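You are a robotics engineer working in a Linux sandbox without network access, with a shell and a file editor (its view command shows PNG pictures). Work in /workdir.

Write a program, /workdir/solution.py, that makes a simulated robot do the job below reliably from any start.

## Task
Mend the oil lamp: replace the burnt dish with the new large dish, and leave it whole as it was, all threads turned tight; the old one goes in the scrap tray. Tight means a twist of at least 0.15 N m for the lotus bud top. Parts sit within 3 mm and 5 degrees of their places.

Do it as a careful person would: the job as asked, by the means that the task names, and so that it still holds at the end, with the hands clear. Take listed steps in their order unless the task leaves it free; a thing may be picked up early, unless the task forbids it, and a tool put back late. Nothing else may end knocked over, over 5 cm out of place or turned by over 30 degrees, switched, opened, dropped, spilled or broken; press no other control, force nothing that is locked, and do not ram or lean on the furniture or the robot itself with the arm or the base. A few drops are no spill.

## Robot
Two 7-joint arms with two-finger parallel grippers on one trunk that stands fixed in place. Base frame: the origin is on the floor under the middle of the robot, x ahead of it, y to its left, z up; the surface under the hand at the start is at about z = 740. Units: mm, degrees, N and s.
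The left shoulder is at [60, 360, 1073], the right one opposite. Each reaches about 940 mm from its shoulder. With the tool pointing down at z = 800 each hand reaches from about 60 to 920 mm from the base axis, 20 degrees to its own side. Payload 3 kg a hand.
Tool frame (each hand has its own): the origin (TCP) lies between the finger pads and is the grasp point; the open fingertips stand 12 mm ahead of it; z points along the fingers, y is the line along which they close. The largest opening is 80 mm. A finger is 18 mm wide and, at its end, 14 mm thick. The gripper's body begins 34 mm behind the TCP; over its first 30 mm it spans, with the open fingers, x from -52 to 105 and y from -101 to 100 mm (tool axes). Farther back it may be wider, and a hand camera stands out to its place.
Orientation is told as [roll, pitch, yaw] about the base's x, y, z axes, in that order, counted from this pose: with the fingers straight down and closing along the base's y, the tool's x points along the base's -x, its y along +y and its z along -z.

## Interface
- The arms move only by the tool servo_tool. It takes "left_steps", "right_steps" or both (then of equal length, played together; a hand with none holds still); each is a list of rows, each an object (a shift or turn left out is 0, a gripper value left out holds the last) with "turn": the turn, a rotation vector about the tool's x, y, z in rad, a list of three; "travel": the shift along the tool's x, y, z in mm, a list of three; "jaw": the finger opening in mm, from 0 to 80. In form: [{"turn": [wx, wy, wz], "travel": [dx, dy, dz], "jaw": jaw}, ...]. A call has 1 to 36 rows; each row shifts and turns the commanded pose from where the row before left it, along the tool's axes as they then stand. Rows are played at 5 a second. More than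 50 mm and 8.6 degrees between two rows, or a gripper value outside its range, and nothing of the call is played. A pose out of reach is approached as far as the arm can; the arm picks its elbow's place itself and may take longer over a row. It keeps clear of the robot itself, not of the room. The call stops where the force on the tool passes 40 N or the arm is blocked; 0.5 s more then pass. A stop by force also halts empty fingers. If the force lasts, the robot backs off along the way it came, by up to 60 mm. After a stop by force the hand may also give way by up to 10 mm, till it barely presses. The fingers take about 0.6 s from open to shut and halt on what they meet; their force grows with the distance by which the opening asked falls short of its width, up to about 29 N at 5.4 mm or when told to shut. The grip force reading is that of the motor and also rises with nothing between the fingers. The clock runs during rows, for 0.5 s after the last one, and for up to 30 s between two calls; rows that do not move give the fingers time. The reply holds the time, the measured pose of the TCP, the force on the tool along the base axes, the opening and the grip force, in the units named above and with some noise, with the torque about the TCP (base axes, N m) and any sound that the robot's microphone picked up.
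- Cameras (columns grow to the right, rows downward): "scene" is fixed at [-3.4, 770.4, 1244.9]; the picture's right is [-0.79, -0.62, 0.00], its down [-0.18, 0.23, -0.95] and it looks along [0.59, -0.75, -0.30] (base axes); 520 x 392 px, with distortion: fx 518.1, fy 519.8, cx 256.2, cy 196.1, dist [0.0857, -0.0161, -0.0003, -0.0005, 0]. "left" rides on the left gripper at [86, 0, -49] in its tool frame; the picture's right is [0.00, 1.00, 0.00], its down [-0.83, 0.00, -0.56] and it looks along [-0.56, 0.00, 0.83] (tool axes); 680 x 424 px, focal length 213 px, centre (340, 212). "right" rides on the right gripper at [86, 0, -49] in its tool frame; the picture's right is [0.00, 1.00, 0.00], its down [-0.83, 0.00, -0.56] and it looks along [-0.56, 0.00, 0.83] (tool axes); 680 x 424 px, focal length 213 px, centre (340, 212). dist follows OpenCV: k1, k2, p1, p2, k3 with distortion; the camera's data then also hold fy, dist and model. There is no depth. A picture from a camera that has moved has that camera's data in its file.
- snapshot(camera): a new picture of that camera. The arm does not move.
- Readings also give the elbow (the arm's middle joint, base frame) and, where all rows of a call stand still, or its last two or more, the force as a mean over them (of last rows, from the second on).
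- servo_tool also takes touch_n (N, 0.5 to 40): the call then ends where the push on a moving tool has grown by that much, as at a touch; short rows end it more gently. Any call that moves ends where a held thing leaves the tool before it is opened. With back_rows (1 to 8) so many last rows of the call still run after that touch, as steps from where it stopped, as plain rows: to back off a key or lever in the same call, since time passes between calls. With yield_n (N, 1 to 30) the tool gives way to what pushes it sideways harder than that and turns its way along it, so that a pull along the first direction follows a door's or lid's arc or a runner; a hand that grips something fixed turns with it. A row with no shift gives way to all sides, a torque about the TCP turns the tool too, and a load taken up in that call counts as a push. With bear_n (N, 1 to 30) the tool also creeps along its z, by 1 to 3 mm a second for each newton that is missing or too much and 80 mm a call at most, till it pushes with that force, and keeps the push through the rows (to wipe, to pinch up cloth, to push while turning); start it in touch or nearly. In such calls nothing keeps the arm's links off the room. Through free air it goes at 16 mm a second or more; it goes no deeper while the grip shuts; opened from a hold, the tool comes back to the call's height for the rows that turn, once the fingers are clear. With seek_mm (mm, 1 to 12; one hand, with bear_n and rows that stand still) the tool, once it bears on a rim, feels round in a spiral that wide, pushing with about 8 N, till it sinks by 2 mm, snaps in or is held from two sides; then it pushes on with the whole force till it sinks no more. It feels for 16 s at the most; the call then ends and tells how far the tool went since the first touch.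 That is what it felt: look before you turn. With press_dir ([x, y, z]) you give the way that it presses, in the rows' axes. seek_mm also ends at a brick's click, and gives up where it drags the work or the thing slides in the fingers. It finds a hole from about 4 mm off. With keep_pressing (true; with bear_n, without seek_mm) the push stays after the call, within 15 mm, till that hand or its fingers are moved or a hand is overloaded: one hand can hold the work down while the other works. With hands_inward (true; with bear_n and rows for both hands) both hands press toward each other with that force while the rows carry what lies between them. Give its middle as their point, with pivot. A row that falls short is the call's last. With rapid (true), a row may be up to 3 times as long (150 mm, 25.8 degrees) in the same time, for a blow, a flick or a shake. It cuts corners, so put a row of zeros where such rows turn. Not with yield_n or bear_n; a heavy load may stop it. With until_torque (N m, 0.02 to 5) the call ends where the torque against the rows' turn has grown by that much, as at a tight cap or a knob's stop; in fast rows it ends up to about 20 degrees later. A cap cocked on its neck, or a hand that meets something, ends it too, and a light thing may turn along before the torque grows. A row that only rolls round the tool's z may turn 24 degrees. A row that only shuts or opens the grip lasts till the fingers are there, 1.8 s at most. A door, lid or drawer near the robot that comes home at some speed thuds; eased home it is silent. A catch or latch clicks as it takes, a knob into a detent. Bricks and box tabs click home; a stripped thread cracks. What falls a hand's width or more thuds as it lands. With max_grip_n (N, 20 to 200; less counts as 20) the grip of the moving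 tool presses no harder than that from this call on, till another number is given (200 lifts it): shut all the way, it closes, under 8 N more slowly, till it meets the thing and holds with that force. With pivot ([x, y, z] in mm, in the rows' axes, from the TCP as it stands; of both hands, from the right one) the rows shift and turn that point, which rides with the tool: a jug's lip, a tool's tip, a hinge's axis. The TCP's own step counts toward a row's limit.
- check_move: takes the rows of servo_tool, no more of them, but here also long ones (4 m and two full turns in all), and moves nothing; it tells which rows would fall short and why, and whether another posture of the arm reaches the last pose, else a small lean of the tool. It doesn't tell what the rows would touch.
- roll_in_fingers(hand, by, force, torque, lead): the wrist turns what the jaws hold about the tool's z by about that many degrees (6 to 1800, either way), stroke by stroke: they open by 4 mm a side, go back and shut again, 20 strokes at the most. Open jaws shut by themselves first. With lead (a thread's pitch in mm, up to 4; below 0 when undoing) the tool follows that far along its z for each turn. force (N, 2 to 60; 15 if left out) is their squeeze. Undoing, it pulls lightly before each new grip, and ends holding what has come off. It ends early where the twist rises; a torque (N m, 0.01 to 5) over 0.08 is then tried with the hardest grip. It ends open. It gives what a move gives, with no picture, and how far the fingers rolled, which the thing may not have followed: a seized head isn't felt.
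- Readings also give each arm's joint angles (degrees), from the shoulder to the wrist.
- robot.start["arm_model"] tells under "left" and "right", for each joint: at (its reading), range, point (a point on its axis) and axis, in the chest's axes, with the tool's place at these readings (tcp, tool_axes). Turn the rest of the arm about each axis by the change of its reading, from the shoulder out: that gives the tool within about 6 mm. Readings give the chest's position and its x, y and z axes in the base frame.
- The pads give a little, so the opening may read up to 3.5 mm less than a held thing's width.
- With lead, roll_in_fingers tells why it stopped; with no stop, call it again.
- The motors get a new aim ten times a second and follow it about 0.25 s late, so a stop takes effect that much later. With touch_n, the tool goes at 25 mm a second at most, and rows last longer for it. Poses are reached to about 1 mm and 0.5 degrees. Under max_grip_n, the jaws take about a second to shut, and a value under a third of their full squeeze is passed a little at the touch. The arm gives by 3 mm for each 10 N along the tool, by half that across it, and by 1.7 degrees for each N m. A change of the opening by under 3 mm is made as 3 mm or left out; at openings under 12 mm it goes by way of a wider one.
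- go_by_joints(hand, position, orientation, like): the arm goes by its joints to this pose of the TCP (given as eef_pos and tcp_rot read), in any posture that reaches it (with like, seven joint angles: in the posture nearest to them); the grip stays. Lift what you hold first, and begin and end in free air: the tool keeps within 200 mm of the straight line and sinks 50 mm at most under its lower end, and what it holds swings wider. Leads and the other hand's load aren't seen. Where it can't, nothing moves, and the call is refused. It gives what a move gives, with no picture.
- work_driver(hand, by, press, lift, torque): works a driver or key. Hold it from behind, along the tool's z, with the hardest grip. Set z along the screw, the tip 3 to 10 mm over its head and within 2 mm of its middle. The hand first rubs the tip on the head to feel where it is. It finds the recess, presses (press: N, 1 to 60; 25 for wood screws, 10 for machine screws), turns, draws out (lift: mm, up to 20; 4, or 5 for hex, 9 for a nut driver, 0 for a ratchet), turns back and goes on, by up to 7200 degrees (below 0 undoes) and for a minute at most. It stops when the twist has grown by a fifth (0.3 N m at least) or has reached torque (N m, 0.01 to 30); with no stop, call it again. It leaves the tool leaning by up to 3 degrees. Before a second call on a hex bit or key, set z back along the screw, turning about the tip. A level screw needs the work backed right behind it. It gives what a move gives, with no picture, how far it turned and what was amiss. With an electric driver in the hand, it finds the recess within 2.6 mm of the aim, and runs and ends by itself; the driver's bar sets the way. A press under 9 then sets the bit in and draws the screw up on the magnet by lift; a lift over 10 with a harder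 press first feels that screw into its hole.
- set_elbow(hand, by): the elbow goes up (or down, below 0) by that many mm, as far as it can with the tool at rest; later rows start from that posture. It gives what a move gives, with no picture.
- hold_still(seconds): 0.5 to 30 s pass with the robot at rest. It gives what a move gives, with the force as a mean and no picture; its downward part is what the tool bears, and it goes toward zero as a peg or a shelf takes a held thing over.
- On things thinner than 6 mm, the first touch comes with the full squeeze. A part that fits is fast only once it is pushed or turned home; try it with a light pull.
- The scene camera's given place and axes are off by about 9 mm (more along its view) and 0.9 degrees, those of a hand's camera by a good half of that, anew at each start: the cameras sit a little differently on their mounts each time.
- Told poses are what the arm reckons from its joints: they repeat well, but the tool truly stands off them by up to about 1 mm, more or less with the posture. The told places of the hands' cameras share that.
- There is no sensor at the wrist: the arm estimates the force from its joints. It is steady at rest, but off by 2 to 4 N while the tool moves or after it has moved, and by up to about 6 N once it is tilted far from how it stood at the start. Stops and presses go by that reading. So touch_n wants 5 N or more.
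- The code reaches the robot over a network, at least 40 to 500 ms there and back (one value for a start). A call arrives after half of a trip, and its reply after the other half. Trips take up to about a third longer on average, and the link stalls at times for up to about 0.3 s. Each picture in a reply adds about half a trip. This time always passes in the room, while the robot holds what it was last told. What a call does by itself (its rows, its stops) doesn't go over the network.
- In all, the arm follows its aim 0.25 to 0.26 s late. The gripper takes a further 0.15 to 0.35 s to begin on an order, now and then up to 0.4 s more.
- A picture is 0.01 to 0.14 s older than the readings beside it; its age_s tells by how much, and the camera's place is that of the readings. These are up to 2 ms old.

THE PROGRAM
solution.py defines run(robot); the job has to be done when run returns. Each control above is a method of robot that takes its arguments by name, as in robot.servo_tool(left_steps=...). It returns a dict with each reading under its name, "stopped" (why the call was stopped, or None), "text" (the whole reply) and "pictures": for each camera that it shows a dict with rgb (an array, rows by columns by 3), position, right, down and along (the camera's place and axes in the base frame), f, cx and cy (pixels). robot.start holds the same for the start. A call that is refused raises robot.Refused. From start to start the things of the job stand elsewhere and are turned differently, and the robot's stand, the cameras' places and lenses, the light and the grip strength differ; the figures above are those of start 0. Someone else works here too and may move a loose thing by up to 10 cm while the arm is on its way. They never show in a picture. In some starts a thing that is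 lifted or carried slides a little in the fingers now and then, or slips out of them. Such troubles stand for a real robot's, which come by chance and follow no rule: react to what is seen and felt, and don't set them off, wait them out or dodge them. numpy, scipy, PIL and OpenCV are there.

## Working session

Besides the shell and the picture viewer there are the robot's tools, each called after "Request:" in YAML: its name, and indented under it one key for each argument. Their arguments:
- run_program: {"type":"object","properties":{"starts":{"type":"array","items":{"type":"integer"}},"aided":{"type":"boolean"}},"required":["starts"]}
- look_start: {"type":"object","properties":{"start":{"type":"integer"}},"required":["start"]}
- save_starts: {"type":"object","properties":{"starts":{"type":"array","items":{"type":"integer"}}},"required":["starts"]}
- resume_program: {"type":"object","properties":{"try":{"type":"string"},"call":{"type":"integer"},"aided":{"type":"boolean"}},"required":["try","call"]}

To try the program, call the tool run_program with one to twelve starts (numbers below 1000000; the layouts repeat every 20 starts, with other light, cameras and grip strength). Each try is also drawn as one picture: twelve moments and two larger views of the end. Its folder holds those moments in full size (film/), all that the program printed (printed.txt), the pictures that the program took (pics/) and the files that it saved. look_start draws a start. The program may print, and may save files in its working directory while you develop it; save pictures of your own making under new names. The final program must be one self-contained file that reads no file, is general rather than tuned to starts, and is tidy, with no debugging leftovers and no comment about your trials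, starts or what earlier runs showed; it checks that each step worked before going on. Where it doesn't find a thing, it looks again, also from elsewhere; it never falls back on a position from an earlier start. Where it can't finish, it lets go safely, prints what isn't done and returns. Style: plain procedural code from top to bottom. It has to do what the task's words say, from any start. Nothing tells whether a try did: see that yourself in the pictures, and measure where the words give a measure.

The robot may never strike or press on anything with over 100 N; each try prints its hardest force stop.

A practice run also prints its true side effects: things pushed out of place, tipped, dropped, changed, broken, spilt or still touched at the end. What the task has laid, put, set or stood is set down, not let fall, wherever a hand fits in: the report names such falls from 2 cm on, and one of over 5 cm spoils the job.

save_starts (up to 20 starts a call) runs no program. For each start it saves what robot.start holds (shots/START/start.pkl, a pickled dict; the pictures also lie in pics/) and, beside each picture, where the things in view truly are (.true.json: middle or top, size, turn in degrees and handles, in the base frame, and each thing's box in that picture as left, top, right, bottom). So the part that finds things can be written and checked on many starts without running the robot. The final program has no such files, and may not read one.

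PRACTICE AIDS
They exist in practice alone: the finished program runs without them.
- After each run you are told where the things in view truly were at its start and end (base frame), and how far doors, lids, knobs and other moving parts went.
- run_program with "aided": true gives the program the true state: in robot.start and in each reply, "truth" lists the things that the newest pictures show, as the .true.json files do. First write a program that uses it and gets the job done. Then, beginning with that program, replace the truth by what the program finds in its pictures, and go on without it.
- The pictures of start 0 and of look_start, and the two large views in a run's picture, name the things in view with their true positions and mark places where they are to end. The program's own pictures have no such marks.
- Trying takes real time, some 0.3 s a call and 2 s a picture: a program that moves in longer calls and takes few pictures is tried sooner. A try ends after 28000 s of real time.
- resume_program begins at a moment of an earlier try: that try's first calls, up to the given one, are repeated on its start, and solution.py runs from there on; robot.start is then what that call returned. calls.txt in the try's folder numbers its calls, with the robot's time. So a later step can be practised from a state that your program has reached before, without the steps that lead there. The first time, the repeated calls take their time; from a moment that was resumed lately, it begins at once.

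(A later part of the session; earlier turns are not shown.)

Request:
run_program:
  starts: [0,3,12,16]
  aided: true

```text
start 0: the program ran to its end; ended at 148 s after 86 calls; force stops 0; side effects: none; picture: runs/014_start0/film.png
truly, at the start (base frame, mm): oil lamp foot middle [542.0, 201.0, 830.0], turned 108.0 degrees; lamp stem middle [542.0, 201.0, 793.0], turned 108.0 degrees; large dish middle [642.0, -61.0, 754.0], turned 103.0 degrees; lamp spool middle [542.0, 201.0, 850.0], turned 108.0 degrees; small dish middle [545.0, 202.0, 877.0], turned 108.0 degrees; red enamel bead middle [542.0, 201.0, 900.0], turned 108.0 degrees; lotus bud top middle [542.0, 201.0, 929.0], turned 108.0 degrees; burnt dish middle [547.0, 203.0, 823.0], turned 108.0 degrees; scrap top [495.0, -29.0, 744.0], turned -5.0 degrees; red gift box right inner wall middle [453.0, 509.0, 741.0], turned to 0.0 degrees (shut 90.0, open 0.0); red gift box right wall top middle [453.0, 540.0, 741.0], turned to 0.0 degrees (shut 90.0, open 0.0); scrap tray middle [495.0, -29.0, 755.0], turned -5.0 degrees; red gift box right outer wall middle [453.0, 573.0, 741.0], turned to -0.0 degrees (shut 90.0, open 0.0); red gift box right back ear middle [535.0, 582.0, 741.0], turned to 0.0 degrees (shut 90.0, open 0.0); red gift box right front ear middle [372.0, 582.0, 741.0], turned to -0.0 degrees (shut 90.0, open 0.0); red gift box right lid wing middle [618.0, 592.0, 741.0], turned to 0.0 degrees (shut 90.0, open 0.0)
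truly, at the end (base frame, mm): oil lamp foot middle [541.0, 201.0, 830.0], turned 108.0 degrees; lamp stem middle [541.0, 201.0, 793.0], turned 108.0 degrees; large dish middle [642.0, -61.0, 754.0], turned 103.0 degrees; lamp spool middle [541.0, 201.0, 850.0], turned 108.0 degrees; small dish middle [545.0, 202.0, 877.0], turned 109.0 degrees; red enamel bead middle [552.0, 181.0, 881.0], turned -12.0 degrees; lotus bud top middle [460.0, 341.0, 760.0], turned -45.0 degrees; burnt dish middle [547.0, 203.0, 823.0], turned 108.0 degrees; scrap top [495.0, -29.0, 744.0], turned -5.0 degrees; oil lamp leaflet middle [853.0, 144.0, 873.0], turned -95.0 degrees; scrap tray middle [495.0, -29.0, 755.0], turned -5.0 degrees
truly, parts that move: red gift box right inner wall turns from 90 (shut) to 0 (open) degrees: 0 at the start, 0 to 0 on the way, 0 at the end; red gift box right wall top turns from 90 (shut) to 0 (open) degrees: 0 at the start, 0 to 0 on the way, 0 at the end; red gift box right outer wall turns from 90 (shut) to 0 (open) degrees: -0 at the start, -0 to -0 on the way, -0 at the end; red gift box right back ear turns from 90 (shut) to 0 (open) degrees: 0 at the start, 0 to 0 on the way, 0 at the end; red gift box right front ear turns from 90 (shut) to 0 (open) degrees: -0 at the start, -0 to -0 on the way, -0 at the end; red gift box right lid wing turns from 90 (shut) to 0 (open) degrees: 0 at the start, 0 to 0 on the way, 0 at the end; red gift box back wall turns from 90 (shut) to 0 (open) degrees: -0 at the start, -0 to -0 on the way, -0 at the end
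Trying again: stopped in row 5 (left hand): the held thing left the tool; the commanded pose is now the measured one
Stopped: the hand has no room to take the bead. Not done: bead to the table, small to the table, spool to the table, burnt to the tray, large to the rod, spool to the rod, small to the rod, bead to the rod, top to the rod

start 3: the program ran to its end; ended at 155 s after 91 calls; force stops 0; side effects: none; picture: runs/014_start3/film.png
truly, at the start (base frame, mm): oil lamp foot middle [687.0, 270.0, 830.0], turned 75.0 degrees; lamp stem middle [687.0, 270.0, 793.0], turned 75.0 degrees; large dish middle [718.0, 6.0, 754.0], turned 77.0 degrees; lamp spool middle [687.0, 270.0, 850.0], turned 75.0 degrees; small dish middle [691.0, 269.0, 877.0], turned 75.0 degrees; red enamel bead middle [687.0, 270.0, 900.0], turned 75.0 degrees; lotus bud top middle [687.0, 270.0, 929.0], turned 75.0 degrees; burnt dish middle [693.0, 268.0, 823.0], turned 75.0 degrees; scrap top [521.0, 0.0, 744.0], turned -90.0 degrees; scrap tray middle [521.0, 0.0, 755.0], turned -90.0 degrees
truly, at the end (base frame, mm): oil lamp foot middle [688.0, 270.0, 830.0], turned 75.0 degrees; lamp stem middle [688.0, 270.0, 793.0], turned 75.0 degrees; large dish middle [718.0, 6.0, 754.0], turned 77.0 degrees; lamp spool middle [688.0, 270.0, 850.0], turned 75.0 degrees; small dish middle [691.0, 268.0, 877.0], turned 75.0 degrees; red enamel bead middle [688.0, 270.0, 900.0], turned 75.0 degrees; lotus bud top middle [540.0, 201.0, 760.0], turned -114.0 degrees; burnt dish middle [693.0, 268.0, 823.0], turned 75.0 degrees; scrap top [521.0, 0.0, 744.0], turned -90.0 degrees; scrap tray middle [521.0, 0.0, 755.0], turned -90.0 degrees
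truly, parts that move: red gift box right inner wall turns from 90 (shut) to 0 (open) degrees: 0 at the start, 0 to 0 on the way, 0 at the end; red gift box right wall top turns from 90 (shut) to 0 (open) degrees: 0 at the start, 0 to 0 on the way, 0 at the end; red gift box right back ear turns from 90 (shut) to 0 (open) degrees: 0 at the start, 0 to 0 on the way, 0 at the end; red gift box right lid wing turns from 90 (shut) to 0 (open) degrees: 0 at the start, 0 to 0 on the way, 0 at the end; red gift box right outer wall turns from 90 (shut) to 0 (open) degrees: -0 at the start, -0 to -0 on the way, -0 at the end; red gift box right front ear turns from 90 (shut) to 0 (open) degrees: -0 at the start, -0 to -0 on the way, -0 at the end; red gift box back wall turns from 90 (shut) to 0 (open) degrees: -0 at the start, -0 to -0 on the way, -0 at the end
Stopped: there is no room to lay the top down. Not done: top to the table, bead to the table, small to the table, spool to the table, burnt to the tray, large to the rod, spool to the rod, small to the rod, bead to the rod, top to the rod

start 12: the program ran to its end; ended at 912 s after 464 calls; force stops 0; side effects: none; picture: runs/014_start12/film.png
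truly, at the start (base frame, mm): oil lamp foot middle [592.0, -35.0, 830.0], turned 83.0 degrees; lamp stem middle [592.0, -35.0, 793.0], turned 83.0 degrees; large dish middle [594.0, -152.0, 754.0], turned 92.0 degrees; lamp spool middle [592.0, -35.0, 850.0], turned 83.0 degrees; small dish middle [596.0, -35.0, 877.0], turned 83.0 degrees; red enamel bead middle [592.0, -35.0, 900.0], turned 83.0 degrees; lotus bud top middle [592.0, -35.0, 929.0], turned 83.0 degrees; burnt dish middle [598.0, -35.0, 823.0], turned 83.0 degrees; scrap top [371.0, -200.0, 744.0], turned -90.0 degrees; oil lamp leaflet middle [796.0, -13.0, 873.0], turned -97.0 degrees; scrap tray middle [371.0, -200.0, 755.0], turned -90.0 degrees
truly, at the end (base frame, mm): oil lamp foot middle [591.0, -35.0, 830.0], turned 84.0 degrees; lamp stem middle [591.0, -35.0, 793.0], turned 84.0 degrees; large dish middle [586.0, -38.0, 823.0], turned -60.0 degrees; lamp spool middle [591.0, -35.0, 850.0], turned 92.0 degrees; small dish middle [595.0, -35.0, 877.0], turned 85.0 degrees; red enamel bead middle [573.0, -45.0, 882.0], turned 122.0 degrees; lotus bud top middle [591.0, -35.0, 933.0], turned 94.0 degrees; burnt dish middle [379.0, -204.0, 758.0], turned 66.0 degrees; scrap top [371.0, -200.0, 744.0], turned -90.0 degrees; oil lamp leaflet middle [796.0, -13.0, 873.0], turned -97.0 degrees
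truly, parts that move: red gift box right back ear turns from 90 (shut) to 0 (open) degrees: 0 at the start, 0 to 0 on the way, 0 at the end; red gift box right inner wall turns from 90 (shut) to 0 (open) degrees: 0 at the start, 0 to 0 on the way, 0 at the end; red gift box right lid wing turns from 90 (shut) to 0 (open) degrees: 0 at the start, 0 to 0 on the way, 0 at the end; red gift box right wall top turns from 90 (shut) to 0 (open) degrees: 0 at the start, 0 to 0 on the way, 0 at the end; red gift box right outer wall turns from 90 (shut) to 0 (open) degrees: -0 at the start, -0 to -0 on the way, -0 at the end; red gift box right front ear turns from 90 (shut) to 0 (open) degrees: -0 at the start, -0 to -0 on the way, -0 at the end; red gift box back wall turns from 90 (shut) to 0 (open) degrees: -0 at the start, -0 to -0 on the way, -0 at the end; red gift box tuck flap turns from 90 (shut) to 0 (open) degrees: -0 at the start, -0 to -0 on the way, -0 at the end
Trying again: the lamp has moved
Trying again: the lamp has moved
Trying again: the lamp has moved
Trying again: the lamp has moved
Trying again: the lamp has moved
Trying again: the lamp has moved
Trying again: the lamp has moved
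Trying again: the lamp has moved
Trying again: the lamp has moved
Trying again: the lamp has moved
Stopped: the top could not be brought to the rod. Not done: top to the rod

start 16: the program ran to its end; ended at 201 s after 124 calls; force stops 0; side effects: ol spool is still touched; picture: runs/014_start16/film.png
truly, at the start (base frame, mm): oil lamp foot middle [406.0, 47.0, 830.0], turned 146.0 degrees; lamp stem middle [406.0, 47.0, 793.0], turned 146.0 degrees; large dish middle [598.0, -195.0, 754.0], turned 99.0 degrees; lamp spool middle [406.0, 47.0, 850.0], turned 146.0 degrees; small dish middle [408.0, 51.0, 877.0], turned 146.0 degrees; red enamel bead middle [406.0, 47.0, 900.0], turned 146.0 degrees; lotus bud top middle [406.0, 47.0, 929.0], turned 146.0 degrees; burnt dish middle [409.0, 52.0, 823.0], turned 146.0 degrees; scrap top [610.0, -5.0, 744.0], turned -145.0 degrees; red gift box right inner wall middle [453.0, 359.0, 741.0], turned to 0.0 degrees (shut 90.0, open 0.0); red gift box right wall top middle [453.0, 390.0, 741.0], turned to 0.0 degrees (shut 90.0, open 0.0); red gift box right back ear middle [535.0, 432.0, 741.0], turned to 0.0 degrees (shut 90.0, open 0.0); red gift box right outer wall middle [453.0, 423.0, 741.0], turned to -0.0 degrees (shut 90.0, open 0.0); red gift box right lid wing middle [618.0, 442.0, 741.0], turned to 0.0 degrees (shut 90.0, open 0.0); red gift box right front ear middle [372.0, 432.0, 741.0], turned to -0.0 degrees (shut 90.0, open 0.0)
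truly, at the end (base frame, mm): oil lamp foot middle [419.0, 40.0, 830.0], turned 164.0 degrees; lamp stem middle [419.0, 40.0, 793.0], turned 164.0 degrees; large dish middle [598.0, -195.0, 754.0], turned 99.0 degrees; lamp spool middle [400.0, 261.0, 1077.0], turned 169.0 degrees; small dish middle [581.0, 224.0, 754.0], turned -170.0 degrees; red enamel bead middle [356.0, -141.0, 749.0], turned 150.0 degrees; lotus bud top middle [462.0, 200.0, 760.0], turned -24.0 degrees; burnt dish middle [420.0, 46.0, 823.0], turned 164.0 degrees; scrap top [610.0, -5.0, 744.0], turned -145.0 degrees; red gift box right inner wall middle [453.0, 359.0, 741.0], turned to 0.0 degrees (shut 90.0, open 0.0); red gift box right back ear middle [535.0, 432.0, 741.0], turned to 0.0 degrees (shut 90.0, open 0.0); red gift box right lid wing middle [618.0, 442.0, 741.0], turned to 0.0 degrees (shut 90.0, open 0.0)
truly, parts that move: red gift box right inner wall turns from 90 (shut) to 0 (open) degrees: 0 at the start, 0 to 0 on the way, 0 at the end; red gift box right wall top turns from 90 (shut) to 0 (open) degrees: 0 at the start, 0 to 0 on the way, 0 at the end; red gift box right back ear turns from 90 (shut) to 0 (open) degrees: 0 at the start, 0 to 0 on the way, 0 at the end; red gift box right outer wall turns from 90 (shut) to 0 (open) degrees: -0 at the start, -0 to -0 on the way, -0 at the end; red gift box right lid wing turns from 90 (shut) to 0 (open) degrees: 0 at the start, 0 to 0 on the way, 0 at the end; red gift box right front ear turns from 90 (shut) to 0 (open) degrees: -0 at the start, -0 to -0 on the way, -0 at the end; red gift box back wall turns from 90 (shut) to 0 (open) degrees: -0 at the start, -0 to -0 on the way, -0 at the end; red gift box lid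 turns from 90 (shut) to 0 (open) degrees: -0 at the start, -0 to -0 on the way, -0 at the end
Stopped: there is no room to lay the spool down. Not done: spool to the table, burnt to the tray, large to the rod, spool to the rod, small to the rod, bead to the rod, top to the rod
```

```bash
cd /workdir; for s in 0 3 16; do echo == $s; cut -c1-190 runs/014_start$s/out.txt | awk '/locate lamp/{n++; if(n>3&&n<11) next} {print}'; done
```

```text
== 0
  16.3   locate lamp True s0.64 err [0.0, 0.6, 0.0] yaw -0.4 tilt 0.0/0
  16.3   locate tray True s0.51 err [1.0, 1.9, 0.0] yaw 18.8 tilt 0.0/None
  16.3   locate large True s0.63 err [3.5, 0.7, 0.0] yaw 0.4 tilt 0.0/0
  16.3   choose [542.0, 201.6, 927.5] b247 l0
  23.3   locate lamp True s0.68 err [0.0, 0.7, 0.0] yaw -0.4 tilt 0.0/0
  25.8   locate lamp True s0.60 err [0.2, 0.8, 0.0] yaw -0.3 tilt 0.0/0
 100.2   locate lamp True s0.57 err [-0.3, 0.2, -0.0] yaw 0.0 tilt 0.0/0
 110.4   locate lamp True s0.57 err [-0.2, 0.2, -0.0] yaw 0.1 tilt 0.0/0
 117.6   feel False 941.3 [540.2, 201.2, 940.8] [0.8, -1.6, -2.3]
 118.9 took top call 66
 118.9   choose [399.3, 159.5, 757.8] b247 l0
 122.1   hold s0.71 fit err [-0.9, -0.7, 1.4] yaw -9.0 tilt 4.4/1 | kept err [-0.9, -0.7, 1.4] yaw -9.0 tilt 4.4/1 gap 26.5
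 122.1   choose [460.6, 342.4, 757.0] b259 l4
 126.7   hold s0.79 fit err [-0.8, 0.6, -0.1] yaw -9.1 tilt 2.8/4 | kept err [-1.3, -1.4, 1.6] yaw -9.1 tilt 0.0/4 gap 26.5
 131.0   feel True 749.0 [461.2, 342.5, 759.0] [2.2, 0.8, 1.1]
 134.7   locate top True s0.49 err [0.2, 0.1, 0.0] yaw -9.0 tilt 0.0/0
 134.7 BROUGHT top table call 78
 134.7   choose [540.8, 201.2, 904.0] b247 l0
 138.7   locate lamp True s0.71 err [0.5, 0.7, -0.0] yaw 0.1 tilt 0.0/0
 141.3   locate lamp True s0.62 err [0.8, 1.2, -0.0] yaw 0.2 tilt 0.0/0
 143.8   STOP stopped in row 5 (left hand): the held thing left the tool; the commanded pose is now the measured one
 145.6 take RAISED stopped in row 5 (left hand): the held thing left the tool; the commanded pose is now the 
 145.6   choose None
 145.6 take RAISED the hand has no room to take the bead
 145.6 bring RAISED the hand has no room to take the bead
== 3
  15.5   locate lamp True s0.58 err [2.4, -1.6, 0.0] yaw 0.2 tilt 0.0/0
  15.5   locate tray True s0.49 err [3.4, -1.6, 0.0] yaw -17.8 tilt 0.0/None
  15.5   locate large True s0.54 err [3.3, -2.4, 0.0] yaw -0.3 tilt 0.0/0
  15.5   choose [689.4, 268.4, 927.5] b247 l0
  22.4   locate lamp True s0.68 err [1.0, -1.6, 0.0] yaw -0.6 tilt 0.0/0
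  25.1   locate lamp True s0.56 err [1.1, -0.9, 0.0] yaw -0.3 tilt 0.0/0
 100.3   locate lamp True s0.55 err [1.2, -0.4, -0.0] yaw -0.6 tilt 0.0/0
 110.1   locate lamp True s0.56 err [0.5, -0.6, -0.0] yaw -0.6 tilt 0.0/0
 117.0   feel False 941.3 [689.0, 268.9, 941.0] [0.0, -0.3, -1.7]
 118.2 took top call 66
 118.2   choose [560.1, 200.1, 758.0] b244 l0
 121.4   hold s0.83 fit err [-2.7, -3.7, 3.5] yaw 19.8 tilt 9.7/1 | kept err [-2.7, -3.7, 3.5] yaw 19.8 tilt 9.7/1 gap 26.8
 121.4   choose [580.3, 383.4, 753.7] b264 l10
 125.9   hold s0.74 fit err [1.4, 2.1, -1.9] yaw 20.1 tilt 15.7/10 | kept err [1.4, 2.1, -1.9] yaw 20.1 tilt 15.6/10 gap 26.8
 125.9   choose [557.7, 197.5, 758.6] b245 l6
 130.4   hold s0.75 fit err [-3.4, -5.2, 3.3] yaw 20.2 tilt 14.9/6 | kept err [-3.4, -5.2, 3.3] yaw 20.2 tilt 14.9/6 gap 26.8
 130.4   choose [580.3, 384.6, 753.1] b264 l9
 134.9   hold s0.79 fit err [0.9, -0.1, 0.1] yaw 19.8 tilt 8.0/9 | kept err [0.9, -0.1, 0.1] yaw 19.8 tilt 7.9/9 gap 26.8
 134.9 bring RAISED there is no room to lay the top down
 134.9   choose [559.5, 199.4, 757.6] b244 l0
 139.4   hold s0.76 fit err [-1.9, -3.3, 3.0] yaw 20.3 tilt 6.7/1 | kept err [-1.9, -3.3, 3.0] yaw 20.3 tilt 6.6/1 gap 26.8
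 139.4   choose [541.9, 201.9, 754.6] b245 l7
 142.9   hold s0.67 fit err [0.2, -1.6, 2.0] yaw 20.1 tilt 2.1/8 | kept err [-1.3, -3.3, 3.8] yaw 20.0 tilt 0.0/8 gap 26.8
 147.2   feel True 746.6 [542.6, 201.9, 759.1] [0.4, -0.4, 1.1]
 150.9   locate top True s0.07 err [1.0, -0.7, 0.0] yaw -12.0 tilt 0.0/0
== 16
  15.5   locate lamp True s0.67 err [-0.2, -0.6, 0.0] yaw 0.3 tilt 0.0/0
  15.5   locate tray True s0.49 err [0.5, -0.4, 0.0] yaw -18.3 tilt 0.0/None
  15.5   locate large True s0.60 err [2.1, -2.2, 0.0] yaw 0.0 tilt 0.0/0
  15.5   choose [405.8, 46.4, 927.5] b247 l0
  23.5   locate lamp True s0.67 err [-0.4, -0.0, 0.0] yaw 0.3 tilt 0.0/0
  26.0   locate lamp True s0.58 err [-0.4, 0.5, 0.0] yaw 0.5 tilt 0.0/0
 103.3   locate lamp True s0.59 err [1.3, -0.7, -0.0] yaw -0.3 tilt 0.0/0
 113.0   locate lamp True s0.59 err [1.0, -0.6, -0.0] yaw -0.4 tilt 0.0/0
 120.0   feel False 941.3 [420.0, 39.6, 940.9] [0.4, -0.4, -1.8]
 121.3 took top call 66
 121.3   choose [361.9, -139.5, 757.9] b252 l0
 124.5   hold s0.80 fit err [-2.7, -1.0, 1.2] yaw 21.6 tilt 3.6/1 | kept err [-2.7, -1.0, 1.2] yaw 21.6 tilt 3.5/1 gap 26.6
 124.5   choose [460.3, 200.2, 757.1] b235 l3
 129.5   hold s0.67 fit err [-0.9, -0.5, 1.1] yaw 22.6 tilt 2.5/4 | kept err [-1.5, -0.9, 1.4] yaw 22.5 tilt 0.0/4 gap 26.6
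 133.8   feel True 749.1 [461.1, 200.0, 759.2] [-0.2, 1.7, 0.5]
 137.7   locate top True s0.16 err [-0.9, 0.2, 0.0] yaw -30.0 tilt 0.0/0
 137.7 BROUGHT top table call 78
 137.7   choose [420.0, 39.4, 904.0] b247 l0
 141.2   locate lamp True s0.68 err [-0.4, -0.1, -0.0] yaw -0.2 tilt 0.0/0
 143.7   locate lamp True s0.57 err [-0.1, -0.4, -0.0] yaw -0.1 tilt 0.0/0
 147.6 took bead call 85
 147.6   choose [359.9, -140.0, 753.3] b251 l0
 150.6   hold s0.78 fit err [3.2, 1.1, -4.4] yaw -0.1 tilt 0.0/0 | kept err [3.2, 1.1, -4.4] yaw -0.1 tilt 0.0/0 gap 27.7
 150.6   choose [356.4, -140.8, 757.1] b251 l0
 154.1   hold s0.78 fit err [4.0, 1.0, -3.6] yaw -0.1 tilt 0.0/0 | kept err [3.7, 1.0, -3.4] yaw -0.1 tilt 0.0/0 gap 27.7
 158.7   feel True 749.1 [356.2, -140.8, 753.2] [-0.8, 1.5, 1.6]
 162.5   locate bead True s0.86 err [-0.7, -0.0, 0.0] yaw 0.0 tilt 0.0/0
 162.5 BROUGHT bead table call 97
 162.5   choose [418.9, 39.6, 891.0] b275 l40
 166.5   locate lamp True s0.80 err [-0.1, -1.1, -0.0] yaw -0.3 tilt 0.0/0
 169.2   locate lamp True s0.82 err [-0.2, -0.8, -0.0] yaw -0.5 tilt 0.0/0
 172.5 took small call 104
 172.5   choose [580.1, 220.3, 768.1] b275 l40
 175.8   hold s0.85 fit err [1.4, 0.2, -0.4] yaw 0.1 tilt 2.6/0 | kept err [1.1, -1.1, 0.3] yaw 0.1 tilt 0.0/0 gap 23.0
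 180.3   feel True 760.1 [579.9, 220.2, 767.8] [0.7, 0.0, -1.1]
 184.2   locate small True s0.53 err [1.1, -1.3, 0.0] yaw 0.1 tilt 0.0/0
 184.2 BROUGHT small table call 113
 184.2   choose [418.8, 39.2, 854.0] b275 l40
 187.6   locate lamp True s0.83 err [0.1, -0.8, -0.0] yaw -0.3 tilt 0.0/0
 190.9   locate lamp True s0.58 err [-0.3, -0.7, -0.0] yaw 0.1 tilt 0.0/0
 194.8 took spool call 120
 194.8   choose [399.8, 259.7, 757.3] b255 l40
 197.8   hold s0.68 fit err [-1.2, -1.7, 8.9] yaw -0.5 tilt 21.3/0 | kept err [-1.2, -1.7, 8.9] yaw -0.5 tilt 21.3/0 gap 23.0
 197.8   choose None
 197.8 bring RAISED there is no room to lay the spool down
 197.8   choose None
```

```bash
cd /workdir && wc -l src/*.py && cat src/a_vision.py
```

```text
  366 src/a_vision.py
  183 src/b_arm.py
  409 src/c_job.py
  133 src/v.py
   57 src/z_dev.py
 1148 total
"""Mends the oil lamp with the left hand, guided by the camera on that hand.

The top is unscrewed, the parts over the burnt dish are laid aside, the burnt dish goes in the
scrap tray, the new dish and the other parts go back on the rod, and the top is turned tight.
Lengths are in mm and angles in degrees. A pose is a pair (place, axes) in the base frame.
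"""
import itertools
import math

import cv2
import numpy as np
from scipy.optimize import least_squares
from scipy.spatial.transform import Rotation as Rot

TABLE = 740.0
TRAVEL_HEIGHT = 965.0
SHOULDER = np.array([60.0, 360.0])
UP = np.array([0.0, 0.0, 1.0])
ROUND = np.linspace(0, 2 * np.pi, 60, endpoint=False)
CELL = 4
GRID = np.stack(np.meshgrid(np.arange(120.0, 1080, CELL), np.arange(-480.0, 720, CELL), indexing="ij"), axis=2)

# Shapes: colour class, profile as (height, radius), and a five-lobed rim as (height, radius by harmonics).
BRASS, RED, BLACK, STEEL = (255, 0, 0), (0, 255, 0), (0, 0, 255), (0, 0, 0)
SHAPES = {
    "foot": (BRASS, [(0, 55), (4, 55), (8, 51), (20, 37), (32, 20), (38, 13)], None),
    "rod": (STEEL, [(0, 3), (142, 3)], None),
    "stem": (BRASS, [(0, 12), (7, 12), (8, 10), (17, 16), (27, 10), (31, 12)], None),
    "burnt": (BLACK, [(0, 14), (3, 30), (9, 44), (9, 12), (28, 12)], (11, 53.4, 5.7, 2.5, 0.6)),
    "large": (BRASS, [(0, 14), (3, 30), (9, 44), (9, 12), (28, 12)], (11, 53.4, 5.7, 2.5, 0.6)),
    "spool": (BRASS, [(0, 12), (4, 12), (8, 8), (13, 12), (18, 8), (22, 12), (26, 12)], None),
    "small": (BRASS, [(0, 12), (3, 20), (9, 30), (9, 12), (28, 12)], (11, 37.3, 4.0, 1.6, 0.3)),
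    "bead": (RED, [(0, 6.5), (2, 10.5), (5, 13.5), (9, 14.4), (13, 13.5), (16, 10.5), (18, 6.5)], None),
    "top": (BRASS, [(0, 9.8), (3, 10.4), (6, 7), (9, 8.5), (12, 11.4), (15, 12.9), (18, 13.4), (22, 12.3),
                    (26, 9.7), (31, 5.9), (40, 0.6)], None),
    "tray": (RED, [(0, 82.5), (30, 82.5)], None),
}
RADIUS = {name: sum(rim[1:]) if rim else max(r for _, r in profile) for name, (_, profile, rim) in SHAPES.items()}
HEIGHT = {name: profile[-1][0] for name, (_, profile, _) in SHAPES.items()}
RADIUS["lamp"] = RADIUS["large"]
SEATS = {"foot": 0, "rod": 38, "stem": 38, "burnt": 69, "large": 69, "spool": 97, "small": 123, "bead": 151, "top": 169}
# Grips: height of the tool over the part's base, width between the pads, lean of the hand.
# Leaning lets the rod pass between the gripper's body and its camera.
GRIPS = {"top": (18.5, 26.6, 0), "bead": (13, 27.4, 0), "small": (28, 23, 40), "spool": (17, 23, 40),
         "burnt": (27, 23, 40), "large": (24, 23, 40)}
ROD_END, THREAD_TURN, PITCH, TIGHT = 180, 2160, 1.0, 0.15
SLIDE, SLIDE_AND_SPIN = np.eye(6)[:2], np.eye(6)[[0, 1, 5]]
SEEN, SURE = 0.33, 0.45

ARM, EYE, MAP, THINGS, ON_ROD = {}, {}, {}, {}, {}


class Stuck(Exception):
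    """The job cannot go on."""


class Mishap(Exception):
    """A step went wrong and may be tried again."""


def spin(degrees):
    return Rot.from_euler("z", degrees, degrees=True).as_matrix()


def yaw_of(axes):
    return math.degrees(math.atan2(-axes[0, 1], axes[1, 1]))


def at(place, height):
    return np.array([place[0], place[1], height], float)


def disc(radius):
    return cv2.getStructuringElement(cv2.MORPH_ELLIPSE, (2 * round(radius / CELL) + 1,) * 2)


def cells(layer, points):
    index = np.clip(np.round((points[..., :2] - GRID[0, 0]) / CELL).astype(int), 0, np.subtract(layer.shape, 1))
    return layer[index[..., 0], index[..., 1]]


# ---------------------------------------------------------------- pictures

def told_camera(picture):
    return np.array(picture["position"], float), np.column_stack([picture["right"], picture["down"], picture["along"]])


def centre_of(picture):
    return np.array([picture["cx"], picture["cy"]]) - 0.5


def true_camera(picture):
    place, axes = told_camera(picture)
    return {"at": place + axes @ EYE["shift"], "axes": axes @ EYE["turn"], "f": picture["f"], "centre": centre_of(picture)}


def project(view, points):
    local = (points - view["at"]) @ view["axes"]
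    return view["f"] * local[..., :2] / np.maximum(local[..., 2:], 5) + view["centre"]


def chroma(rgb):
    logs = np.log(cv2.GaussianBlur(rgb.astype(np.float32), (0, 0), 0.7) + 8)
    return logs[..., 0] - logs[..., 1], logs[..., 1] - logs[..., 2], np.exp(logs).mean(axis=2) - 8


def finger_pads(pictures):
    """The pixels of the two dark fingertips, which alone stay dark in all pictures."""
    brightest = np.max([picture["rgb"].mean(axis=2) for picture in pictures], axis=0).astype(np.float32)
    pads = []
    for left in (170, 390):
        window = cv2.resize(brightest[255:365, left:left + 120], None, fx=4, fy=4, interpolation=cv2.INTER_CUBIC)
        dark, usual = np.percentile(window, [5, 50])
        mask = cv2.morphologyEx((window < dark + 0.38 * (usual - dark)).astype(np.uint8), cv2.MORPH_OPEN, np.ones((9, 9)))
        _, _, stats, middles = cv2.connectedComponentsWithStats(mask)
        pads.append((middles[1 + np.argmax(stats[1:, 4])] + 0.5) / 4 - 0.5 + (left, 255))
    return np.array(pads)


def shared_features(pictures):
    """Rows of (picture, other picture, pixel, other pixel) for features seen twice."""
    mask = np.full(pictures[0]["rgb"].shape[:2], 255, np.uint8)
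    mask[370:] = mask[265:, 110:280] = mask[265:, 400:570] = 0
    sift = cv2.SIFT_create(contrastThreshold=0.012, enable_precise_upscale=True)
    found = [sift.detectAndCompute(cv2.cvtColor(picture["rgb"], cv2.COLOR_RGB2GRAY), mask) for picture in pictures]
    return np.array([(i, j, *found[i][0][best.queryIdx].pt, *found[j][0][best.trainIdx].pt)
                     for i, j in itertools.combinations(range(len(pictures)), 2)
                     for best, second in cv2.BFMatcher().knnMatch(found[i][1], found[j][1], k=2)
                     if best.distance < 0.75 * second.distance])


def calibrate(pictures):
    """Finds how the camera truly sits on its mount, and the colour of the table in its pictures."""
    focal, centre = pictures[0]["f"], centre_of(pictures[0])
    places, axes = (np.array(part) for part in zip(*map(told_camera, pictures)))
    features = shared_features(pictures)

    def ray_misses(error, rows):
        i, j = rows[:, :2].astype(int).T
        origins, frames = places + axes @ error[:3], axes @ Rot.from_rotvec(error[3:], degrees=True).as_matrix()
        a, b = (np.einsum("nij,nj->ni", frames[k], np.column_stack([(pixels - centre) / focal, np.ones(len(rows))]))
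                for k, pixels in ((i, rows[:, 2:4]), (j, rows[:, 4:])))
        base = origins[j] - origins[i]
        lines = [np.einsum("nji,nj->ni", frames[k], np.cross(base, ray))[:, :2] for k, ray in ((i, b), (j, a))]
        return focal * (a * np.cross(base, b)).sum(axis=1) / np.linalg.norm(np.hstack(lines), axis=1)

    rough = np.zeros(6)
    for gate, scale in ((12, 2), (3, 0.5), (1.2, 0.3)):
        good = features[np.abs(ray_misses(rough, features)) < gate]
        rough = least_squares(lambda e: np.r_[ray_misses(e, good), e[:3] / 30, e[3:] / 3], rough, loss="soft_l1", f_scale=scale).x
    pads, (mount, mount_axes) = finger_pads(pictures), EYE["mount"]

    def pad_misses(error):
        camera = {"at": mount + mount_axes @ error[:3], "f": focal, "centre": centre,
                  "axes": mount_axes @ Rot.from_rotvec(error[3:], degrees=True).as_matrix()}
        pixels = project(camera, np.array([[1.8, -44.5, 1.7], [1.8, 44.5, 1.7]]))
        return np.r_[(pixels - pads).ravel() / 0.1, (error - rough) / [2, 2, 2, 0.1, 0.1, 0.1]]

    error = least_squares(pad_misses, rough).x
    EYE.update(shift=error[:3], turn=Rot.from_rotvec(error[3:], degrees=True).as_matrix())
    ahead = np.array([(x, y, TABLE) for x in range(420, 700, 5) for y in range(-100, 350, 5)])
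    samples = []
    for picture in pictures:
        pixels = project(true_camera(picture), ahead).astype(int)
        pixels = pixels[((pixels >= 0) & (pixels < (2 * centre[0], 265))).all(axis=1)]
        samples.append(np.dstack(chroma(picture["rgb"]))[pixels[:, 1], pixels[:, 0]])
    EYE["wood"] = np.median(np.vstack(samples), axis=0)


def make_view(picture, gap):
    """Sorts the pixels into brass, red and black, into wood and paper, and masks the hand."""
    view = true_camera(picture)
    a, b, light = chroma(picture["rgb"])
    a0, b0, light0 = EYE["wood"]
    for width in (0.07, 0.04):
        near = np.hypot(a - a0, 0.6 * (b - b0)) < width
        if near.sum() > 5000:
            a0, b0, light0 = np.median(a[near]), np.median(b[near]), np.median(light[near])
    a, b, light = a - a0, b - b0, light / light0
    grey = np.clip(-(0.21 * a + 0.33 * b) / 0.08, 0, 1)
    red = np.clip((a - 0.1) / 0.4, 0, 1)
    near_black = cv2.dilate(cv2.blur(grey * (light < 0.55) * (1 - red), (3, 3)), np.ones((7, 7)))
    black = np.clip((0.85 - light) / 0.5, 0, 1) * near_black * (1 - red)
    brass = np.clip((0.6 * b - a - 0.02) / 0.07, 0, 1) * np.clip(2 - 2 * grey + (light > 1.7), 0, 1) * (1 - black)
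    view["colours"] = np.dstack([brass * np.clip(light / 0.15 - 1, 0, 1), red, black]).astype(np.float32)
    view["ground"] = np.dstack([(np.abs(0.6 * b - a) < 0.05) & (grey < 0.6), (grey > 0.9) & (light > 1.05)]).astype(np.float32)
    place, axes = told_camera(picture)
    tool_axes = axes @ EYE["mount"][1].T
    view["tool"] = place - tool_axes @ EYE["mount"][0], tool_axes
    blocks = [[(x * w, side * (gap / 2 + y), z) for x in (-1, 1)
               for w, y, z in ((9.5, -1, 13), (9.5, 14, 13), (9.5, -1, -10), (12, 4, -40), (12, 34, -40))] for side in (-1, 1)]
    blocks.append([(x, y, z) for x, z in ((-18, -36), (19, -36), (32, -55)) for y in (-101, 101)])
    view["seen"] = np.ones(a.shape, np.uint8)
    return masked(view, [project(view, view["tool"][0] + block @ tool_axes.T) for block in blocks], 2)


def masked(view, polygons, margin):
    clear = np.ones_like(view["seen"])
    for points in polygons:
        cv2.fillConvexPoly(clear, cv2.convexHull(points.round().astype(np.int32)), 0)
    return dict(view, seen=view["seen"] * cv2.erode(clear, np.ones((2 * margin + 1,) * 2, np.uint8), borderValue=0))


# ---------------------------------------------------------------- fitting shapes to pictures

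def stack_of(name):
    return list(ON_ROD.items()) if name == "lamp" else [(name, 0)]


def outlines(view, stack, place, axes):
    polygons = []
    for name, lift in stack:
        colour, profile, rim = SHAPES[name]
        z, r = np.array(profile, float).T[:, :, None]
        if name == "tray":
            r = r / np.maximum(np.abs(np.cos(ROUND)), np.abs(np.sin(ROUND)))
        rings = np.stack([r * np.cos(ROUND), r * np.sin(ROUND), z + lift + 0 * ROUND], axis=2)
        rings = project(view, place + rings @ axes.T).astype(np.float32)
        polygons += [(colour, cv2.convexHull(rings[i:i + 2].reshape(-1, 2))[:, 0]) for i in range(len(rings) - 1)]
        if rim:
            r = sum(c * np.cos(5 * k * ROUND) for k, c in enumerate(rim[1:]))
            edge = np.column_stack([r * np.cos(ROUND), r * np.sin(ROUND), rim[0] + lift + 0 * ROUND])
            polygons.append((colour, project(view, place + edge @ axes.T)))
    return polygons


def frame_of(view, polygons, margin):
    points = np.vstack([p for _, p in polygons])
    size = view["seen"].shape[::-1]
    low = np.clip(points.min(axis=0) - margin, 0, np.subtract(size, 8)).astype(int)
    high = np.clip(points.max(axis=0) + margin, low + 8, size).astype(int)
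    return np.s_[low[1]:high[1], low[0]:high[0]]


def draw(polygons, frame):
    rows, cols = frame
    canvas = np.zeros((3 * (rows.stop - rows.start), 3 * (cols.stop - cols.start), 3), np.uint8)
    for colour, points in polygons:
        fine = ((points - (cols.start, rows.start)) * 3 + 1) * 16
        cv2.fillPoly(canvas, [fine.round().astype(np.int32)], colour, shift=4)
    return cv2.resize(canvas, None, fx=1 / 3, fy=1 / 3, interpolation=cv2.INTER_AREA).astype(np.float32) / 255


def edges(image, seen, blur):
    weight = seen.astype(np.float32)
    fine, coarse = (cv2.GaussianBlur(image * weight[..., None], (0, 0), s) / (cv2.GaussianBlur(weight, (0, 0), s)[..., None] + 1e-3)
                    for s in (blur, 2.5 * blur))
    return (fine - coarse)[seen > 0].ravel()


def shifted(place, axes, twist):
    return place + twist[:3], Rot.from_rotvec(twist[3:], degrees=True).as_matrix() @ axes


def fit(views, stack, pose, freedoms, blurs=(4, 2, 1), behind=None):
    """Moves the pose along its freedoms till the drawn stack matches the views.

    Returns the pose and the share of its drawn edges that the views show.
    """
    backdrops = [outlines(view, stack_of(behind), *THINGS[behind]) if behind else [] for view in views]
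    for blur in blurs:
        frames = [frame_of(view, outlines(view, stack, *pose), 5 * blur + 3) for view in views]

        def drawn(twist, parts=stack):
            return np.concatenate([edges(draw(backdrop + outlines(view, parts, *shifted(*pose, twist)), frame), view["seen"][frame], blur)
                                   for view, frame, backdrop in zip(views, frames, backdrops)])

        seen = np.concatenate([edges(view["colours"][frame], view["seen"][frame], blur) for view, frame in zip(views, frames)])
        step = 0.7 * blur * min(np.linalg.norm(view["at"] - pose[0]) / view["f"] for view in views)
        for _ in range(4):
            model = drawn(np.zeros(6))
            slopes = np.column_stack([(drawn(step * way) - drawn(-step * way)) / 2 for way in freedoms])
            gain = max(model @ seen / (model @ model + 1e-6), 0.3)
            change = np.linalg.solve(slopes.T @ slopes + 1e-3 * np.eye(len(freedoms)), slopes.T @ (seen / gain - model))
            pose = shifted(*pose, step * np.clip(change, -3, 3) @ freedoms)
            if np.abs(change).max() < 0.1:
                break
    backdrop = drawn(np.zeros(6), []) if behind else 0
    own = model - backdrop
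    return pose, float(own @ (seen - gain * backdrop) / (own @ own + 0.3))


def score_of(found):
    return found[1]


def from_above(views, layer, height):
    """The mean of one layer of the views over the level plane at this height."""
    total, count = 0, 0
    for view in views:
        pixels = project(view, np.dstack([GRID, np.full(GRID.shape[:2], height)])).astype(np.float32)
        seen = cv2.remap(view["seen"], pixels, None, cv2.INTER_NEAREST)[..., None].astype(np.float32)
        total, count = total + seen * cv2.remap(view[layer], pixels, None, cv2.INTER_LINEAR), count + seen
    return total / np.maximum(count, 1)


def map_table(views):
    """Maps the table top, the room on its bare wood, and the leaflets that lean at its back."""
    wood, paper = np.moveaxis(from_above(views, "ground", TABLE), 2, 0)
    bare = cv2.morphologyEx((cv2.blur(wood, (3, 3)) > 0.45).astype(np.uint8), cv2.MORPH_OPEN, disc(8))
    _, labels, stats, _ = cv2.connectedComponentsWithStats(bare)
    bare = (labels == 1 + np.argmax(stats[1:, 4])).astype(np.uint8)
    top = cv2.fillConvexPoly(np.zeros_like(bare), cv2.convexHull(cv2.findNonZero(bare)), 1)
    white = cv2.morphologyEx((paper > 0.6).astype(np.uint8), cv2.MORPH_OPEN, disc(4))
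    white = cv2.morphologyEx(cv2.morphologyEx(white, cv2.MORPH_CLOSE, disc(20)), cv2.MORPH_OPEN, disc(16))
    white *= cv2.dilate(top, disc(20)) * (GRID[..., 0] > np.median(GRID[bare > 0][:, 0]))
    sheets = np.zeros_like(bare)
    for outline in cv2.findContours(white, cv2.RETR_EXTERNAL, cv2.CHAIN_APPROX_SIMPLE)[0]:
        if cv2.contourArea(outline) * CELL ** 2 > 5000:
            cv2.fillConvexPoly(sheets, cv2.convexHull(outline), 1)
    depth = CELL * np.cumsum(np.maximum.accumulate(sheets, axis=0), axis=0)
    MAP["wall"] = np.where(depth > 0, TABLE + np.minimum(20 + 2 * depth, 280), 0).astype(np.float32)
    MAP["table"] = top * (depth == 0)
    MAP["room"], MAP["inside"] = (CELL * cv2.distanceTransform(area, cv2.DIST_L2, 5) for area in (bare, top))


def freedoms_of(stack):
    return SLIDE_AND_SPIN if any(SHAPES[name][2] or name == "tray" for name, _ in stack) else SLIDE


def blobs(views, name, lift):
    """How much each cell of the table looks like the middle of this part."""
    radius = RADIUS[name]
    layer = from_above(views, "colours", TABLE + lift + 0.45 * HEIGHT[name])[..., np.argmax(SHAPES[name][0])]
    core, edge, rim = (disc(r).astype(np.float32) for r in (0.85 * radius, 1.1 * radius + 4, 1.1 * radius + 24))
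    ring = (cv2.filter2D(layer, -1, rim) - cv2.filter2D(layer, -1, edge)) / (rim.sum() - edge.sum())
    return cv2.filter2D(layer, -1, core / core.sum()) - ring


def nearest_views(views, place):
    showing = [view for view in views if (np.abs(project(view, place) - view["centre"]) < 0.92 * view["centre"]).all()]
    return sorted(showing, key=lambda view: np.linalg.norm(view["at"] - place))[:3]


def search(name, views):
    """Tries the likeliest blobs on the table, apart from other known things, for this thing."""
    stack, freedoms = stack_of(name), freedoms_of(stack_of(name))
    marks = [part for part in stack if len(stack) == 1 or RADIUS[part[0]] > 30]
    likely = np.mean([blobs(views, *part) for part in marks], axis=0) * MAP["table"] * (MAP["inside"] > 0.6 * RADIUS[name])
    for other, (place, _) in THINGS.items():
        if other != name and ("tray" not in (name, other) or "lamp" in (name, other)):
            likely[np.linalg.norm(GRID - place[:2], axis=2) < 0.8 * RADIUS[other] + 4] = 0
    yaws = (0, 30, 60) if name == "tray" else (0, 24, 48) if len(freedoms) > 2 else (0,)
    best = None, 0.0
    for _ in range(4):
        if best[1] > SURE or likely.max() < 0.08:
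            break
        middle = GRID[np.unravel_index(likely.argmax(), likely.shape)]
        likely[np.linalg.norm(GRID - middle, axis=2) < RADIUS[name] + 10] = 0
        near = nearest_views(views, at(middle, TABLE))
        if near:
            tries = [fit(near, stack, (at(middle, TABLE), spin(yaw)), freedoms, (4, 2)) for yaw in yaws]
            best = max(best, fit(near, stack, max(tries, key=score_of)[0], freedoms, (2, 1)), key=score_of)
    return best


def locate(name, views):
    """Fits the thing where it was last seen, else searches for it. Tells whether it was found."""
    stack = stack_of(name)
    near = name in THINGS and nearest_views(views, THINGS[name][0])
    pose, score = fit(near, stack, THINGS[name], freedoms_of(stack)) if near else (None, 0.0)
    if score < SURE:
        pose, score = max((pose, score), search(name, views), key=score_of)
    if score > SEEN:
        THINGS[name] = pose
    return score > SEEN
```

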